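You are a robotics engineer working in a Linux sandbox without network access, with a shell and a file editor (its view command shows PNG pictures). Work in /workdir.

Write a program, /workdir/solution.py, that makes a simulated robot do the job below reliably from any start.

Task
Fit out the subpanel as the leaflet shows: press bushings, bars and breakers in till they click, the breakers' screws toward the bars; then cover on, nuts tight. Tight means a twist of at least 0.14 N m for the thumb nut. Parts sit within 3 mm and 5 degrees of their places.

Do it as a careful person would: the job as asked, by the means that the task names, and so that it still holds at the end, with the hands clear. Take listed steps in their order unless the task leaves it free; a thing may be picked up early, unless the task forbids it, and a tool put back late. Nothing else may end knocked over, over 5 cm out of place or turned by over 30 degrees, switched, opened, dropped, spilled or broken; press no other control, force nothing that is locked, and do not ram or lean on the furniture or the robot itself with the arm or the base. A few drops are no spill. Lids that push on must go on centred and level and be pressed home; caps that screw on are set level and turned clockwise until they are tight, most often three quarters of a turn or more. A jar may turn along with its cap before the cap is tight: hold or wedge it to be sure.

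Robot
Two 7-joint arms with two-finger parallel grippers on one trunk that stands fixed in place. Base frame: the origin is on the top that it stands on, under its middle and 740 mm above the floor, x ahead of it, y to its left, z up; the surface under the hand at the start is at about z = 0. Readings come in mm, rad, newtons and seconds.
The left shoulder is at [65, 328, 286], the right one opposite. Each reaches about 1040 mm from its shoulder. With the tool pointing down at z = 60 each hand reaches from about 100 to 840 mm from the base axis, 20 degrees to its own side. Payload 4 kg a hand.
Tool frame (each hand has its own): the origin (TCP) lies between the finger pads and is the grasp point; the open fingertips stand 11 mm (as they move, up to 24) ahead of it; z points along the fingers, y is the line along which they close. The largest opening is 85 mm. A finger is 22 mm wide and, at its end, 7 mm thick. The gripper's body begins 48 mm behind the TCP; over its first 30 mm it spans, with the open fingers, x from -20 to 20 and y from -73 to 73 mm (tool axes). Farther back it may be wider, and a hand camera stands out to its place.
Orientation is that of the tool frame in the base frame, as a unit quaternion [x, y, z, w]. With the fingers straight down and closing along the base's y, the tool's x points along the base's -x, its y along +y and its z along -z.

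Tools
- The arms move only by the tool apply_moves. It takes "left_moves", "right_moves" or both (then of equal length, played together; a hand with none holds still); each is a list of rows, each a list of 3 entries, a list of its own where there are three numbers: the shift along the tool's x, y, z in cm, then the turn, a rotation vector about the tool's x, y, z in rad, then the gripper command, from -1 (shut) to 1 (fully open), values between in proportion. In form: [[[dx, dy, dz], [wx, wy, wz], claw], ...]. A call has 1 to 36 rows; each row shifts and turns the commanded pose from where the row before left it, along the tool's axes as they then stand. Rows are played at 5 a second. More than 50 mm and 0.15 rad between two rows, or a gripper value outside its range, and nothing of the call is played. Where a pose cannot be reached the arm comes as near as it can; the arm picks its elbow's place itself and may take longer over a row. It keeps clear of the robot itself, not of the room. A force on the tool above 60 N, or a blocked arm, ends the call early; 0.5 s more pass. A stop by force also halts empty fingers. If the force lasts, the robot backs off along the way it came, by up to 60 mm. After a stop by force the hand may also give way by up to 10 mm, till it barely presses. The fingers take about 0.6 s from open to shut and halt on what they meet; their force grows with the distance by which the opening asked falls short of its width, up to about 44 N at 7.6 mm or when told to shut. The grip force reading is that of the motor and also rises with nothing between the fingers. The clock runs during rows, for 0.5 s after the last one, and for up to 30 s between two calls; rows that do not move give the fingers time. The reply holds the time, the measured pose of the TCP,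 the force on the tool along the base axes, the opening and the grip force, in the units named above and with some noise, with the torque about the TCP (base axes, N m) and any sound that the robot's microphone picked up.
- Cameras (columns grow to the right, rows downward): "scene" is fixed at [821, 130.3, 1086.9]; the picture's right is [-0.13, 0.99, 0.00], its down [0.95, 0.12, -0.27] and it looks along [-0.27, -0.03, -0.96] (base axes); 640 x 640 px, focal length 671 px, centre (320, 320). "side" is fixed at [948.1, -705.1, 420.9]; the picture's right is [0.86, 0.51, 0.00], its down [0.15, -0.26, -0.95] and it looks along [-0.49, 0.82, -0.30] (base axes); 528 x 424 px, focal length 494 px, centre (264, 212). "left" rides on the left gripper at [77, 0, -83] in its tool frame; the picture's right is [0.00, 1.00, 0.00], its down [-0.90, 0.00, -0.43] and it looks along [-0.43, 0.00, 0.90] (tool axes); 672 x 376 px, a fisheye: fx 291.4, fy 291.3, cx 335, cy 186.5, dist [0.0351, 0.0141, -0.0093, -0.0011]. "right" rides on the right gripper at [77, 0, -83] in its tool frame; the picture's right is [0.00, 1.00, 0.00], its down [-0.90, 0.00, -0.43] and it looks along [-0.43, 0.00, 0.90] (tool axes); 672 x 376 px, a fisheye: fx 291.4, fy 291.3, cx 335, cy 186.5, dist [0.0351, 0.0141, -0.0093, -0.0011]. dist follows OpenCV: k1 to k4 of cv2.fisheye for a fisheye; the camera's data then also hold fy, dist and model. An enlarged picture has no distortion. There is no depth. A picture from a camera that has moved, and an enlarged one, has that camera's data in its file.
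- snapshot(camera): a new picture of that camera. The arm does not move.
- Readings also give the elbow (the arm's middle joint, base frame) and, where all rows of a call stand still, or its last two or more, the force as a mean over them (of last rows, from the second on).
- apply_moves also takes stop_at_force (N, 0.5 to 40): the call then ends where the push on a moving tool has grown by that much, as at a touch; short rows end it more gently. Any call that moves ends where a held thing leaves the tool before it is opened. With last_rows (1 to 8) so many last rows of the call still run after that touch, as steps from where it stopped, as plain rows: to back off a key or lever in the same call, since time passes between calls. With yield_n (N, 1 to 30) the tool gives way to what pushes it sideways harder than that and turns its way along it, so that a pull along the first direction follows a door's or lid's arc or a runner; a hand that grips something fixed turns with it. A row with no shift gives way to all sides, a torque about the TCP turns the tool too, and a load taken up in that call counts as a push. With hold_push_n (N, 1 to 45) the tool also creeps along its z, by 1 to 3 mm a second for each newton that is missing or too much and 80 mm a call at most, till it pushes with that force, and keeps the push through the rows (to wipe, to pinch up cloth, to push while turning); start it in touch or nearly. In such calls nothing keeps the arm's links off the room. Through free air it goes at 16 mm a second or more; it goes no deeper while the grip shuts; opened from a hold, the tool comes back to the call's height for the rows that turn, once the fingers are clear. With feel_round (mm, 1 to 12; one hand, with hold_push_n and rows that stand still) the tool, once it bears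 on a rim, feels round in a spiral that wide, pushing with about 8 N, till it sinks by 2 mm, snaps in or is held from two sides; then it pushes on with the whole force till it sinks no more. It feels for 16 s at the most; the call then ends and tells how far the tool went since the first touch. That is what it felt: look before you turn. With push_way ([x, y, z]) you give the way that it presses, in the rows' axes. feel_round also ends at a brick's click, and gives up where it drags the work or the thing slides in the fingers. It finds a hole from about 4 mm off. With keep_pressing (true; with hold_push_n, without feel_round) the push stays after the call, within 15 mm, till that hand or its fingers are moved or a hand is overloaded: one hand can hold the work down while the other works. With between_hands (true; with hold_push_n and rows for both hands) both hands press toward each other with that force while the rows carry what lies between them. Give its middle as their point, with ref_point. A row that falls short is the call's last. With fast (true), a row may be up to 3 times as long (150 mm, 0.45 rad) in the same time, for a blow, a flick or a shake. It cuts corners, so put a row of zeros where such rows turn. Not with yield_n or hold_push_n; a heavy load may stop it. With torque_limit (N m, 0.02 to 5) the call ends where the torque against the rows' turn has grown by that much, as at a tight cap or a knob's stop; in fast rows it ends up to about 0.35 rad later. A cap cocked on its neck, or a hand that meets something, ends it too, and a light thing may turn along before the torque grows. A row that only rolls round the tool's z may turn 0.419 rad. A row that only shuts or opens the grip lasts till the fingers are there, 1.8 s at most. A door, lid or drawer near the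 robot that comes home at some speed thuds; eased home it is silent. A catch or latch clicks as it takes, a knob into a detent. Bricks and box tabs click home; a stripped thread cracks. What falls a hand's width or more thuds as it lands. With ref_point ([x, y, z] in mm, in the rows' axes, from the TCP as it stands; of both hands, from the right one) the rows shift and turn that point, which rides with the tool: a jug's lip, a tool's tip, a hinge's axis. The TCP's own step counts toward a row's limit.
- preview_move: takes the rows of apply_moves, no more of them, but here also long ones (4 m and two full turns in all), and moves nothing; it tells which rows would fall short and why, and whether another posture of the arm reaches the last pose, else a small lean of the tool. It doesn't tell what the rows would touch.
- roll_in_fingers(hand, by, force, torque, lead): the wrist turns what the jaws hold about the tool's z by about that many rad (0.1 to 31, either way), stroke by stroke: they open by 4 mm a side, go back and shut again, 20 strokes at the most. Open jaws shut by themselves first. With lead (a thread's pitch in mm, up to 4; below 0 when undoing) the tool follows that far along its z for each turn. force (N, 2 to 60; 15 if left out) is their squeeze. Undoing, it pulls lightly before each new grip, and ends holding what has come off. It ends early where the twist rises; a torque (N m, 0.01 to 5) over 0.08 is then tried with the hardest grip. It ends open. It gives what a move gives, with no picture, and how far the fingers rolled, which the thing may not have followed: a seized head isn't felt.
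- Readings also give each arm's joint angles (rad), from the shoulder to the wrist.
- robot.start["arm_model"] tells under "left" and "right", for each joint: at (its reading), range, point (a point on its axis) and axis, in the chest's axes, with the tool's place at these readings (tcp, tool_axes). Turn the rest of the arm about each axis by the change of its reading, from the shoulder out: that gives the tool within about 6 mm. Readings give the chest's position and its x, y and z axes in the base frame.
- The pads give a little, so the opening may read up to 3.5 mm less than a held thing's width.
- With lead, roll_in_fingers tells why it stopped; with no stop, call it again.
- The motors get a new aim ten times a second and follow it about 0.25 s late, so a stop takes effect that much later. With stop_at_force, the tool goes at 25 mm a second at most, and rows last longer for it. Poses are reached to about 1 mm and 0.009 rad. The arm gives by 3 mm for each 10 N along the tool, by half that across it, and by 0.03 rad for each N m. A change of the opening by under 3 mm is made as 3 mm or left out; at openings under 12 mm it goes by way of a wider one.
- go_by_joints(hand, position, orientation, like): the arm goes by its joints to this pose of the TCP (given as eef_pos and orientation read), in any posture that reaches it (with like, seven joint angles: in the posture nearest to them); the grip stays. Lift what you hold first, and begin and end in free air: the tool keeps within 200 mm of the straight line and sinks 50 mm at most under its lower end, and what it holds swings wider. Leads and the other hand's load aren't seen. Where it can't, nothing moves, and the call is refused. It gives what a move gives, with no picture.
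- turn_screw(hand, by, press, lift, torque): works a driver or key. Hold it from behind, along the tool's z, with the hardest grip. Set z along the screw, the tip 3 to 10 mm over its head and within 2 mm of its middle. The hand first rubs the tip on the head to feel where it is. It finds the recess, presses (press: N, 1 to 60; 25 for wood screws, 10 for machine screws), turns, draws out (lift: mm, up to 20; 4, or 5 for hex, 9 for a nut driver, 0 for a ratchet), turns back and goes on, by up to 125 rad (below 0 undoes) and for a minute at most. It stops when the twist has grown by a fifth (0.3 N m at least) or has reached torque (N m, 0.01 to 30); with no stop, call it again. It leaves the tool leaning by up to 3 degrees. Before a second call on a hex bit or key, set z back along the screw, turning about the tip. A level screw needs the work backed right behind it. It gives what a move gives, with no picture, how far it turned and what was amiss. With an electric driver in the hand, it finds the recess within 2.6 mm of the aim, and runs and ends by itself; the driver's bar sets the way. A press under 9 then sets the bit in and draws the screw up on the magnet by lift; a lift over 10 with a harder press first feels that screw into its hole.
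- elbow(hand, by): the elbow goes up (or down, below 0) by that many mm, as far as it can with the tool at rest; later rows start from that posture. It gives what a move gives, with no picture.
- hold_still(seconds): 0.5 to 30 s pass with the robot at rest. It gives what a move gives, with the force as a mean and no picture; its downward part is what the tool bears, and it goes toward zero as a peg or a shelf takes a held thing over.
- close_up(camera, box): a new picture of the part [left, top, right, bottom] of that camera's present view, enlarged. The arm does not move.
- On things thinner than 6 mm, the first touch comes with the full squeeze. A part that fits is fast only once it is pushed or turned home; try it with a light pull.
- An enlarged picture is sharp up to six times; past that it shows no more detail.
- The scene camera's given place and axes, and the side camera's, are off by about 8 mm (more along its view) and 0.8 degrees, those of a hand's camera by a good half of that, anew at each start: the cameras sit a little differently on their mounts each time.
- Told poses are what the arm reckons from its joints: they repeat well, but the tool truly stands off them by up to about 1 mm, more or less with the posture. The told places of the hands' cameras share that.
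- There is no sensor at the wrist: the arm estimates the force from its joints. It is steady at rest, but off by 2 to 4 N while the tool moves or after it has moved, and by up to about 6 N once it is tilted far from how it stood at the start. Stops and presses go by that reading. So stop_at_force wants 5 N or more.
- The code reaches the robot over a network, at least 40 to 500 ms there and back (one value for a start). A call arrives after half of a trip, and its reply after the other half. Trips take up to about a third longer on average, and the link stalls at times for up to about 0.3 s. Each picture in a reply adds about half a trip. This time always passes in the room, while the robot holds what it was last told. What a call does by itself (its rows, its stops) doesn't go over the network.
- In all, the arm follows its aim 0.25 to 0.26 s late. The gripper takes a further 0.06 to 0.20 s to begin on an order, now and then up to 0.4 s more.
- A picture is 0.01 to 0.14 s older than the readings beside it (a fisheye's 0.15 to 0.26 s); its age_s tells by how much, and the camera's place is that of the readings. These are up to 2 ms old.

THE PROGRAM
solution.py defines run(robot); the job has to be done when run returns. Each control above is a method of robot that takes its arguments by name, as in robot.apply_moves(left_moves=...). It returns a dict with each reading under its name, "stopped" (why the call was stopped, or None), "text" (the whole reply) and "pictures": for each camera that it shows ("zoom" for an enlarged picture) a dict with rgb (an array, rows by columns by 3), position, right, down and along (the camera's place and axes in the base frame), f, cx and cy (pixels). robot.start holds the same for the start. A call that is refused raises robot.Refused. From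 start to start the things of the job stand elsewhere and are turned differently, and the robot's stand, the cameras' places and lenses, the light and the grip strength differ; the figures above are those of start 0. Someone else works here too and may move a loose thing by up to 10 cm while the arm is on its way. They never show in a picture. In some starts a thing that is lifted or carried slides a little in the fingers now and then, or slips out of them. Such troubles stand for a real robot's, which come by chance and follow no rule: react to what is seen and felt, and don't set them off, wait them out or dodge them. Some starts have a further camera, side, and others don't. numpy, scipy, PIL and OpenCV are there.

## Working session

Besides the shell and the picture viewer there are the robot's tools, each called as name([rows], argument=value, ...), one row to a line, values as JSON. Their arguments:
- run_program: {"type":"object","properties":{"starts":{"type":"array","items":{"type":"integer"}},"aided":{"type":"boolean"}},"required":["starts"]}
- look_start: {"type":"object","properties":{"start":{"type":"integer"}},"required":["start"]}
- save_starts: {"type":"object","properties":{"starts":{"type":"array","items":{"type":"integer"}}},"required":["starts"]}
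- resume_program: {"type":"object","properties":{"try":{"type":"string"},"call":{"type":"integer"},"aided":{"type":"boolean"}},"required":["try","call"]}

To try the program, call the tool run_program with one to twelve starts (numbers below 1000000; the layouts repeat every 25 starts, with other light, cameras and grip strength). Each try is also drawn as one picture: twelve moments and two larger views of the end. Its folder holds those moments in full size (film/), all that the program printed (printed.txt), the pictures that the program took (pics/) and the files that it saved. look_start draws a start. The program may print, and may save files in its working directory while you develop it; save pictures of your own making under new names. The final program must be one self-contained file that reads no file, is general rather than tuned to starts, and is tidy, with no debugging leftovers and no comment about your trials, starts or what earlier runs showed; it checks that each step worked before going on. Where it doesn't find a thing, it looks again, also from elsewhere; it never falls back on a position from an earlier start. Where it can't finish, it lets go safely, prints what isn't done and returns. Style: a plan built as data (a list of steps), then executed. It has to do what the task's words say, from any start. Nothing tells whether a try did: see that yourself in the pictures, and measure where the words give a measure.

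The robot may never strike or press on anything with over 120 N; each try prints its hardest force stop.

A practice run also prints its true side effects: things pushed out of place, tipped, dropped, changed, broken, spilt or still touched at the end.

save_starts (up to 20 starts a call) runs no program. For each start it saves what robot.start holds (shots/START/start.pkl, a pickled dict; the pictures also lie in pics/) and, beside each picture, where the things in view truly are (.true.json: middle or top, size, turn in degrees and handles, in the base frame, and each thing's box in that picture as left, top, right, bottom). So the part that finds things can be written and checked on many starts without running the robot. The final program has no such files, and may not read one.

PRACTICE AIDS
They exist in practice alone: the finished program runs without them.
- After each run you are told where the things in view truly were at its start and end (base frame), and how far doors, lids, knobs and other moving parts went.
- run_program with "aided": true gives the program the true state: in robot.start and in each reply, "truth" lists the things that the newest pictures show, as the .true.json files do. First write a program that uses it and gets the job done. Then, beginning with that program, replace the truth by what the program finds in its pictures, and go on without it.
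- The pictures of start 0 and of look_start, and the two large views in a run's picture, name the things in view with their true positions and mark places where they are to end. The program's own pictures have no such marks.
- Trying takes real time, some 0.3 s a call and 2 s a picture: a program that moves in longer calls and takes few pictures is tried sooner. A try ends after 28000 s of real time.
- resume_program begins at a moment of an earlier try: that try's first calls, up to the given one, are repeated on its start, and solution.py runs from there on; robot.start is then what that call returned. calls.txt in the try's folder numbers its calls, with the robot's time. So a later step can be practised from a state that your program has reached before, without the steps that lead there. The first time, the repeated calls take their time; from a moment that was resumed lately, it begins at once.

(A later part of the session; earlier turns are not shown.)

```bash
            (0, 230, -70), (0.2, 230, 30), (0.3, -240, -40), (0.6, 60, -160), (0.7, -80, -160), (2, 0, 0))]
        return cheapest([(cost + abs(yaw), place, yaw) for cost, place in places for yaw in (0, -0.45, 0.45)], judge, 3.0)

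    def free_spots(self, kind):
        """Places on the board with room all round, the roomiest first."""
        spots = np.array(list(product(np.arange(-310, 311, 20), np.arange(-170, 71, 20), [0])), float)
        spots, half = carry(self.world.bench, spots), 0.75 * kind.shape.radius
        cubes = np.c_[spots + Z * 35, np.tile([half, half, 30, *self.world.bench[:3, :3].ravel()], (len(spots), 1))]
        room = distances(cubes, np.r_[self.world.stand, self.obstacles[len(self.world.stand) + len(BENCH.boxes):]], 45)
        chosen = []
        for k in np.argsort(-room, kind="stable"):
            if room[k] > 4 and all(np.linalg.norm(spots[k] - spot) > 70 for _, spot in chosen):
                chosen.append((tightness(room[k], 40), spots[k]))
        return chosen[:8]

    def setting_down(self, hand, grip):
        """The move that lays the part on a free spot, upright if the grip allows it; or None."""
        kind, options = grip.kind, []
        for (number, (rest, _)), (cost, spot) in product(enumerate(kind.rests), self.free_spots(kind)):
            for frame in turned_about(kind.shape, rest, spot, 30 * DEG):
                tool = frame @ grip.frame
                if tilt_of(tool) < STEEPEST:
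                    options.append((cost + 3 * bool(number) + tilt_of(tool) + self.detour(hand, tool), tool))
        return cheapest(options, lambda tool: self.lowering(hand, grip, tool, self.obstacles, 1.0))

    def finishing(self, hand, grip):
        """What it costs to go on from a grip, or None where nothing can be done with it."""
        for extra, method in ((0, self.seating), (4, self.handing), (16, self.setting_down)):
            move = method(hand, grip)
            if move:
                return extra + move.cost
        return None

    def picking(self, parts, hands=HANDS):
        """The best move to take one of the parts, or None."""
        around = {part: self.world.obstacles(part) for part in parts}
        screens = {part: self.world.screens(part) for part in parts}

        def judge(part, hand, grip, tool):
            rooms = {wider: distances(np.concatenate([grip.hand(tool)] + [
                grip.hand(backed(tool, back), wider) for back in (0, 18, 45, LOOK_BACK)]), around[part], 5).min() for wider in (16, 9)}
            cost, wider = min((tightness(room, 5) + (wider < 16), wider) for wider, room in rooms.items())
            strain = self.strain(hand, tool, backed(tool, LOOK_BACK), shifted(tool, Z * 80)) if rooms[wider] > 0.7 else None
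            finish = None if strain is None else self.finishing(hand, grip)
            if finish is None:
                return None
            eye, top = carry(backed(tool, LOOK_BACK), (77, 0, -83)), part.corners + Z * 3
            hidden = np.any([shape.hides(frame, eye, top) for shape, frame, _ in screens[part]], 0).mean()
            return Move(cost + strain + finish - least_finish(grip) + 3 * hidden, hand, tool, grip, wider, part)

        def least_finish(grip):
            direct = grip.seats and grip.kind is self.step.kind and tilt_of(grip.frame) <= self.step.steepest
            return 6 * tilt_of(grip.frame) if direct else 4 if grip.kind is self.step.kind else 16

        options = []
        for part in parts:
            for same, grip in product(part.kind.symmetries[:12 if part.kind.turns > 2 else 1], grips(part.kind)):
                tool = part.frame @ same @ grip.frame
                if tilt_of(tool) < STEEPEST:
                    cost = grip.cost + 2 * tilt_of(tool) + least_finish(grip) + 8 * max(0, 0.55 - part.score)
                    options += [(cost + self.detour(hand, tool), part, hand, grip, tool) for hand in hands]
        return cheapest(options, judge)

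    def next_pick(self):
        """A part for the step, or else one that is in the way of it."""
        wanted = [part for part in self.world.loose if part.kind is self.step.kind]
        if not wanted:
            raise Trouble(f"no {self.step.kind.name} is seen")
        move = self.picking(wanted) or self.picking(
            [part for part in self.world.loose if part.kind.clamps and part.kind.shape.radius < 80
             and part not in wanted and min(map(part.distance, wanted)) < 25])
        if move is None:
            raise Trouble(f"no {self.step.kind.name} can be taken")
        return move
E
cat > src/i_job.py <<'E'
# ---------------------------------------------------------------- doing the job

ATTEMPTS, STIFFNESS, NUT_TWIST, NUT_PITCH, NUT_TRAVEL = 8, 3.3, 0.22, 0.8, 4.2


class Job:
    def __init__(self, robot):
        self.rig = Rig(robot)
        self.cameras = Cameras(self.rig)
        self.world = World(self.rig, self.cameras)
        self.held, self.failures, self.step = {}, [], None

    def planner(self):
        return Planner(self.rig, self.world, self.step, self.failures)

    # ---- getting about

    def move(self, hand, goal, opening=None):
        width = round(max(self.rig.width(hand), opening or 0))
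        body = self.held[hand].body if hand in self.held else hand_shape(width).blocks
        self.rig.travel(hand, goal, body, np.r_[self.world.obstacles(), self.rig.blocks(OTHER[hand])], opening)

    def rise(self, hand, by):
        self.rig.sure(self.rig.go(hand, shifted(self.rig.tool(hand), Z * by), step=25))

    def park(self, hand):
        bearing, arm = SIDE[hand] * 65 * DEG, self.rig.arms[hand]
        goal = fingers_down(np.r_[arm.shoulder[:2], HIGH] + turn(Z * bearing) @ X * 430, bearing)
        if self.rig.joints(hand)[1] < -0.2 and self.world.bench is None:
            self.rise(hand, HIGH + 30 - self.rig.tool(hand)[2, 3])
            self.rig.sure(self.rig.by_joints(hand, goal, arm.posture(goal)))
        if gap(self.rig.tool(hand), goal)[0] > 20:
            self.move(hand, goal)

    def get_ready(self):
        """Finds the panel, and corrects the three cameras' places by it."""
        for hand in HANDS:
            self.rise(hand, HIGH - self.rig.tool(hand)[2, 3])
            self.park(hand)
        view, centre = self.cameras.overview(), np.array([450, 0, BOARD_TOP])
        peaks = search(view, PANEL.shape, turned_about(PANEL.shape, UPRIGHT, centre, 4 * DEG), pose(centre + Z * 25), 300, 3, 6)
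        frames = [fit(PANEL.shape, frame, view, (8, 6, 5, 4, 3, 3, 3), (30, 30, 0.1, 0.01, 0.01, 0.2)) for _, frame in peaks]
        rough = max((judged([PANEL], frame, view, [])[0] for frame in frames), key=lambda part: part.score).frame

        def sighting(camera):
            picture = self.cameras.look(camera, carry(rough, PANEL.shape.corners))
            score, frame = sight_panel(picture, rough)
            if score < 0.5:
                raise Trouble(f"the {camera} camera does not show the panel clearly")
            return picture.told, frame

        for camera in self.cameras.mounts:
            self.cameras.mounts[camera] = np.eye(4)
        (told, seen), panels = sighting("scene"), []
        low = np.r_[self.world.stand, BENCH.blocks(shifted(rough, Z * 100))]
        for hand in HANDS:
            bearing = heading(rough[:3, 3] - self.rig.arms[hand].shoulder)
            tools = [self.cameras.aim(hand, rough[:3, 3] + Z * 25, 270, turn(Z * (bearing + SIDE[hand] * yaw * DEG))
                                      @ turn(Y * lean * DEG) @ fingers_down(0 * Z, 0)[:3, :3])
                     for yaw, lean in ((70, 0), (0, -22), (-70, 0))]
            self.move(hand, shifted(tools[0], Z * (HIGH - tools[0][2, 3])))
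            found = []
            for tool in tools:
                self.rig.travel(hand, tool, hand_shape(85).blocks, low)
                found.append(sighting(hand))
            panels.append(self.cameras.align(hand, found))
            self.rise(hand, HIGH - self.rig.tool(hand)[2, 3])
            self.park(hand)
        panel = pose(np.mean(panels, 0)[:3, 3], turn(Z * heading(np.mean(panels, 0)[:3, 0])))
        self.cameras.mounts["scene"] = inverse(told) @ panel @ inverse(seen) @ told
        self.world.panel, self.world.bench = panel, shifted(panel, Z * (BOARD_TOP - panel[2, 3]))

    # ---- taking, passing on and letting go

    def holds(self, hand, grip):
        return self.rig.asked[hand] == 0 and -4.5 < self.rig.width(hand) - grip.width < 2.5

    def close_on(self, hand, grip, tool, opening, start):
        """Goes in from `start` mm back, feeling for anything in the way, and shuts the fingers."""
        self.rig.sure(self.rig.go(hand, backed(tool, start), opening))
        self.rig.settle(hand, backed(tool, start))
        stopped = self.rig.go(hand, tool, step=5, stop_at_force=10)["stopped"]
        if gap(self.rig.tool(hand), tool)[0] > 3:
            self.failures.append(tool)
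            self.rig.go(hand, backed(tool, start), step=25)
            raise Trouble(f"the {hand} hand did not get to the {grip.kind.name}: {stopped}")
        self.rig.grip(hand, 0)
        if not self.holds(hand, grip):
            width = self.rig.width(hand)
            self.failures.append(tool)
            self.rig.grip(hand, opening)
            self.rig.go(hand, backed(tool, start), step=25)
            raise Trouble(f"the {hand} hand shut to {width} mm, not on the {grip.kind.name}")
        self.held[hand] = grip

    def pick(self, move):
        hand, part = move.hand, move.part
        for _ in range(3):
            self.move(hand, backed(move.tool, LOOK_BACK), move.opening)
            self.failures.append(move.tool)
            self.world.inspect(hand, part)
            self.failures.pop()
            move = self.planner().picking([part], [hand])
            if move is None:
                raise Trouble(f"the {part.kind.name} lies otherwise than it seemed")
            distance, angle = gap(self.rig.tool(hand), backed(move.tool, LOOK_BACK))
            if distance < 30 and angle < 0.3:
                break
        self.move(hand, backed(move.tool, LOOK_BACK), move.opening)
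        try:
            self.close_on(hand, move.grip, move.tool, move.opening, 30)
        finally:
            self.world.loose.remove(part)
        self.rise(hand, max(30, 100 - part.corners[:, 2].min()))
        return hand

    def examine(self, hand, holder):
        """Measures with one hand's camera how the part sits in the holder's fingers."""
        grip, tool = self.held[holder], self.rig.tool(holder)
        if not self.holds(holder, grip):
            raise Trouble(f"the {grip.kind.name} has left the {holder} hand")
        expected, shape = grip.part(tool), grip.kind.shape
        view = self.cameras.look(hand, np.r_[expected.corners, ball(expected.middle, shape.radius + 8)])
        pads = carry(tool, Z * (fingertip(grip.width) - 5))
        starts = [nudged(expected.frame, pads, np.r_[tool[:3, :3] @ (x, 0, z), tool[:3, 1] * angle])
                  for x, z, angle in ((0, 0, 0), (3, 0, 0), (-3, 0, 0), (0, 4, 0), (0, -3, 0), (0, 2, 0.15), (0, 2, -0.15))]
        side = 0.7 if hand == holder else 3
        spread = (5, side, 4, 0.02 * side, 0.15 if grip.kind.leans else 0.04, 0.02 * side)
        _, frame = best_fit(shape, starts, view, (3, 3, 2, 2, 1.5, 1, 1), spread, expected=expected.frame, axes=tool[:3, :3])
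        twins = [frame] + [fit(shape, frame @ spin(Z * np.pi), view, (1.5, 1), spread, axes=tool[:3, :3])] * ("metal" in grip.kind.colours)
        seen = likeliest([part for twin in twins for part in judged(family(grip.kind), twin, view, [])], expected)
        if seen.score < 0.25:
            raise Trouble(f"the {grip.kind.name} is not seen in the {holder} hand")
        self.held[holder] = Grip(seen.kind, inverse(seen.frame) @ tool, grip.width, grip.seats)

    def hand_over(self, move):
        giver, taker = move.hand, OTHER[move.hand]
        self.move(giver, move.tool)
        for _ in range(2):
            tool = self.held[giver].part(self.rig.tool(giver)).frame @ move.taker.frame
            self.move(taker, backed(tool, STANDOFF), min(85, move.taker.width + 14))
            self.examine(taker, giver)
            part = self.held[giver].part(self.rig.tool(giver))
            distance, angle = gap(tool, part.frame @ move.taker.frame)
            if part.kind is not move.taker.kind or angle > 1:
                self.park(taker)
                return giver
            if distance < 5 and angle < 0.1:
                break
        tool = part.frame @ move.taker.frame
        if distances(move.taker.hand(tool, 14), self.rig.blocks(giver)).min() < 1:
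            raise Trouble(f"the {part.kind.name} has slid too far to be passed on")
        self.close_on(taker, move.taker, tool, min(85, move.taker.width + 14), 30)
        del self.held[giver]
        self.rig.grip(giver, move.opening)
        self.rig.sure(self.rig.go(giver, backed(self.rig.tool(giver), 70), step=25))
        self.park(giver)
        return taker

    def lower(self, hand, tool, start, beyond):
        """Goes down from `start` mm over the tool's frame until something is felt; gives the height left."""
        self.rig.go(hand, shifted(tool, -Z * beyond), step=min(4, start / 4), stop_at_force=7)
        if not self.holds(hand, self.held[hand]):
            raise Trouble(f"the {self.held[hand].kind.name} has left the {hand} hand")
        return self.rig.tool(hand)[2, 3] - tool[2, 3]

    def let_go(self, hand, opening):
        for _ in range(3):
            if self.rig.force(hand)[2] > 7:
                self.rise(hand, (self.rig.force(hand)[2] - 2) / STIFFNESS)
        part = self.held.pop(hand).part(self.rig.tool(hand))
        self.rig.grip(hand, opening)
        return part

    def set_down(self, hand):
        move = self.planner().setting_down(hand, self.held[hand])
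        if move is None:
            raise Trouble(f"there is no room to lay the {self.held[hand].kind.name} down")
        self.move(hand, shifted(move.tool, Z * HOVER))
        self.rig.sure(self.rig.go(hand, shifted(move.tool, Z * 25)))
        self.lower(hand, move.tool, 25, 10)
        part = self.let_go(hand, move.opening)
        part.score = 0.6
        self.world.loose.append(part)
        self.rise(hand, LOOK_BACK)

    # ---- putting in

    def bring_home(self, hand):
        """Lowers the held part onto its seat; gives the move that has it there."""
        step = self.step
        for _ in range(3):
            move = self.planner().seating(hand, self.held[hand])
            if move:
                self.move(hand, shifted(move.tool, Z * HOVER))
                self.examine(hand, hand)
                step.sight(self, hand)
                move = self.planner().seating(hand, self.held[hand])
            if move is None:
                raise Trouble(f"the {step.kind.name} sits badly in the {hand} hand")
            if gap(self.rig.tool(hand), move.tool)[1] > 0.3:
                continue
            aside, above = self.world.panel[:3, :3] @ step.aside, shifted(move.tool, Z * step.above)
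            self.rig.sure(self.rig.go(hand, shifted(move.tool, aside + Z * HOVER)))
            if not self.rig.go(hand, shifted(above, aside), step=5, stop_at_force=10)["stopped"]:
                self.rig.settle(hand, above, 0.3)
                height = self.lower(hand, move.tool, step.above, 6) - step.touch
                if height > 2.2:
                    self.rig.play(hand, [self.rig.tool(hand)] * 2, hold_push_n=10, feel_round=3,
                                  push_way=list(-self.rig.tool(hand)[2, :3]))
                    height = self.rig.tool(hand)[2, 3] - move.tool[2, 3] - step.touch
                if height < 2.2:
                    return move
            self.rise(hand, HOVER - (self.rig.tool(hand) - move.tool)[2, 3])
        self.failures.append(move.tool)
        raise Trouble(f"the {step.kind.name} does not go into its place")

    def sight_open_panel(self, hand):
        self.world.measure_panel(hand, [self.held[hand].part(self.rig.tool(hand)).screen])

    def sight_nothing(self, hand):
        """The cover hides the panel, which this hand has measured just before."""

    def sight_cover(self, hand):
        self.world.measure_cover(hand, [self.held[hand].part(self.rig.tool(hand)).screen])

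    def push(self, hand, force):
        tool = self.rig.tool(hand)
        self.rig.play(hand, [tool] * 4, hold_push_n=force, push_way=list(-tool[2, :3]))

    def in_place(self, hand):
        """Whether the hand's camera shows the step's part on its seat."""
        kind, seat = self.step.kind, self.world.panel @ self.step.seat
        view = self.cameras.look(hand, ball(carry(seat, kind.shape.middle), kind.shape.radius + 15))
        screens = [screen for screen in self.world.screens()[1:]]
        frame = fit(kind.shape, seat, view, (3, 3, 2, 2, 1.5, 1), (3, 3, 2, 0.03, 0.03, 0.03), screens)
        distance, angle = gap(frame, seat)
        return judged([kind], frame, view, screens)[0].score > 0.25 and distance < 3.5 and angle < 5 * DEG

    def press_in(self, hand):
        """Presses the part until it clicks: in the grip first, then with shut fingers from above."""
        clicks = self.rig.clicks
        move = self.bring_home(hand)
        for force in self.step.forces:
            if self.rig.clicks == clicks:
                self.push(hand, force)
        self.let_go(hand, move.opening)
        self.rise(hand, HOVER)
        if not self.in_place(hand) and self.rig.clicks == clicks:
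            raise Trouble(f"the {self.step.kind.name} is not on its seat")
        if self.rig.clicks == clicks:
            top = carry(self.world.panel @ self.step.seat, self.step.top)
            tool = fingers_down(top + Z * fingertip(0), heading(move.tool[:3, 0]))
            self.rig.go(hand, shifted(tool, Z * 12), 0)
            self.rig.go(hand, shifted(tool, -Z * 5), step=3, stop_at_force=7)
            for force in (30, 45):
                if self.rig.clicks == clicks:
                    self.push(hand, force)
            if self.rig.clicks == clicks:
                self.rig.go(hand, shifted(tool, -Z * 55 / STIFFNESS), step=1.5)
            self.rise(hand, HOVER)
            if self.rig.clicks == clicks:
                print(f"The {self.step.name} was pressed hard, but no click was heard.")

    def lay_on(self, hand):
        move = self.bring_home(hand)
        self.push(hand, 10)
        self.let_go(hand, move.opening)
        self.rise(hand, HOVER + 40)
        if not self.in_place(hand):
            raise Trouble("the cover does not lie flat on the panel")

    def screw_on(self, hand):
        move = self.bring_home(hand)
        self.push(hand, 5)
        nut = self.let_go(hand, move.opening)
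        self.rig.settle(hand, fingers_down(nut.frame[:3, 3] + Z * (3.5 + fingertip(move.grip.width)), heading(move.tool[:3, 0])))
        for _ in range(4):
            reply = self.rig.call("roll_in_fingers", hand=hand, by=20, force=20, torque=NUT_TWIST, lead=NUT_PITCH)
            if "twist" in reply["text"]:
                break
        self.rig.asked[hand] = self.rig.width(hand)
        self.rise(hand, HOVER)
        if not self.in_place(hand):
            raise Trouble("the nut is not down on the cover")

    # ---- one step of the plan

    def attempt(self):
        """Brings the step nearer to its end; tells whether it is done."""
        if not self.held:
            for hand in HANDS:
                self.park(hand)
            self.world.survey(self.step.kind)
            move = self.planner().next_pick()
            if move.part.kind.name == "cover":
                self.move(move.hand, shifted(self.planner().seating(move.hand, move.grip).tool, Z * 130))
                self.world.measure_panel(move.hand)
            self.pick(move)
        hand, grip = next(iter(self.held.items()))
        planner = self.planner()
        if planner.seating(hand, grip):
            self.step.action(self, hand)
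            self.world.seats.append((self.step.kind, self.step.seat))
            return True
        if planner.handing(hand, grip):
            self.hand_over(planner.handing(hand, grip))
        else:
            self.set_down(hand)
        return False

    def recover(self):
        """Lays down what is still held and takes the hands clear."""
        for hand in sorted(HANDS, key=lambda hand: hand in self.held):
            if hand in self.held and not self.holds(hand, self.held[hand]):
                del self.held[hand]
            if self.rig.tool(hand)[2, 3] < 170:
                self.rig.go(hand, shifted(self.rig.tool(hand), Z * 60), step=25)
            if hand in self.held:
                self.set_down(hand)
            self.park(hand)

    def carry_out(self, step):
        self.step, self.failures, troubles = step, [], 0
        for _ in range(3 * ATTEMPTS):
            try:
                if troubles and not self.calm:
                    self.recover()
                self.calm = True
                if self.attempt():
                    return True
            except Trouble as trouble:
                print(f"{step.name}: {trouble}")
                troubles, self.calm = troubles + 1, False
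                if troubles == ATTEMPTS:
                    break
        return False


# ---------------------------------------------------------------- the plan

@dataclass(eq=False)
class Step:
    """One part to go to its place, which is given in the panel's frame."""
    name: str
    kind: Kind
    place: tuple
    action: callable = Job.press_in
    sight: callable = Job.sight_open_panel
    above: float = 12.0
    touch: float = 1.3
    aside: tuple = (0, 0, 0)
    top: tuple = (0, 0, 0)
    forces: tuple = (15, 25, 35, 45)
    steepest: float = 32 * DEG

    @property
    def seat(self):
        return pose(self.place)


SLOTS = [("60 A", 1.5), ("20 A", 3), ("15 A", 4), ("15 A", 5), ("30 A", 6), ("20 A", 7), ("15 A", 8)]
PLAN = [
    *(Step(f"bushing {number}", KINDS["bushing"], (x, y, 2.0), top=(0, 0, 16), forces=(15, 22, 28))
      for number, (x, y) in enumerate(HOLES, 1)),
    *(Step(name, KINDS[name], (x, y, FLOOR), top=(0, 0, 21), forces=(15, 25, 35)) for name, (x, y) in HOLDERS.items()),
    *(Step(f"{rating} breaker in slot {int(slot)}", KINDS[f"{rating} breaker"], (slot_x(slot), 0, SLOT_FLOOR),
           aside=(2.5, 0, 0), top=(0, -9, 58), steepest=20 * DEG) for rating, slot in SLOTS),
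    Step("cover", KINDS["cover"], (0, 0, RIM), Job.lay_on, Job.sight_nothing, above=26, touch=0, steepest=8 * DEG),
    *(Step(f"thumb nut {number}", KINDS["nut"], (x, y, RIM + 2), Job.screw_on, Job.sight_cover, above=18,
           touch=NUT_TRAVEL, steepest=5 * DEG) for number, (x, y) in enumerate(STUDS, 1)),
]


def run(robot):
    job = Job(robot)
    job.get_ready()
    for number, step in enumerate(PLAN):
        if not job.carry_out(step):
            print("Not done:", ", ".join(left.name for left in PLAN[number:]))
            break
    job.recover()
E
cat > t15.py <<'E'
from lib import *
R=records('../runs/008_start0/data.pkl'); M={k:np.eye(4) for k in ('scene',)+HANDS}
print([d['name'] for d in R], R[0].keys())
ims=[]
for d in R:
    if d['name'] in('brk_hover','bar_hover','cover_hover','coveron','nut_hover','nuton'):
        p=d['pic']; ims.append(cv2.imdecode(p['jpg'],1) if 'jpg' in p else p['rgb'])
grid(ims,3,scale=.7)
E
python t15.py
```

```text
Traceback (most recent call last):
  File "/workdir/dev/t15.py", line 1, in <module>
    from lib import *
  File "/workdir/dev/lib.py", line 3, in <module>
    for _f in sorted(glob.glob('/workdir/dev/src/*.py')): exec(compile(open(_f).read(),_f,'exec'))
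                                                          ~~~~^^^^^^^^^^^^^^^^^^^^^^^^^^^^^^^^^^^^
  File "/workdir/dev/src/b_shapes.py", line 192, in <module>
    bar("neutral bar", bar_shape(42, 9, 8.5), "silver", "white"),
    ~~~^^^^^^^^^^^^^^^^^^^^^^^^^^^^^^^^^^^^^^^^^^^^^^^^^^^^^^^^^
  File "/workdir/dev/src/b_shapes.py", line 183, in bar
    bar_clamps(shape.high[0]), 2, True)
    ~~~~~~~~~~^^^^^^^^^^^^^^^
  File "/workdir/dev/src/b_shapes.py", line 148, in bar_clamps
    clamps = [Clamp(Y, 12.2, (0, 0, 15), 4, True)] + [Clamp(X, 2 * half, (0, 0, 7), 4)] * (half < 38)
                                                     ~~~~~~~~~~~~~~~~~~~~~~~~~~~~~~~~~~~^~~~~~~~~~~~~
TypeError: can't multiply sequence by non-int of type 'numpy.bool'
```

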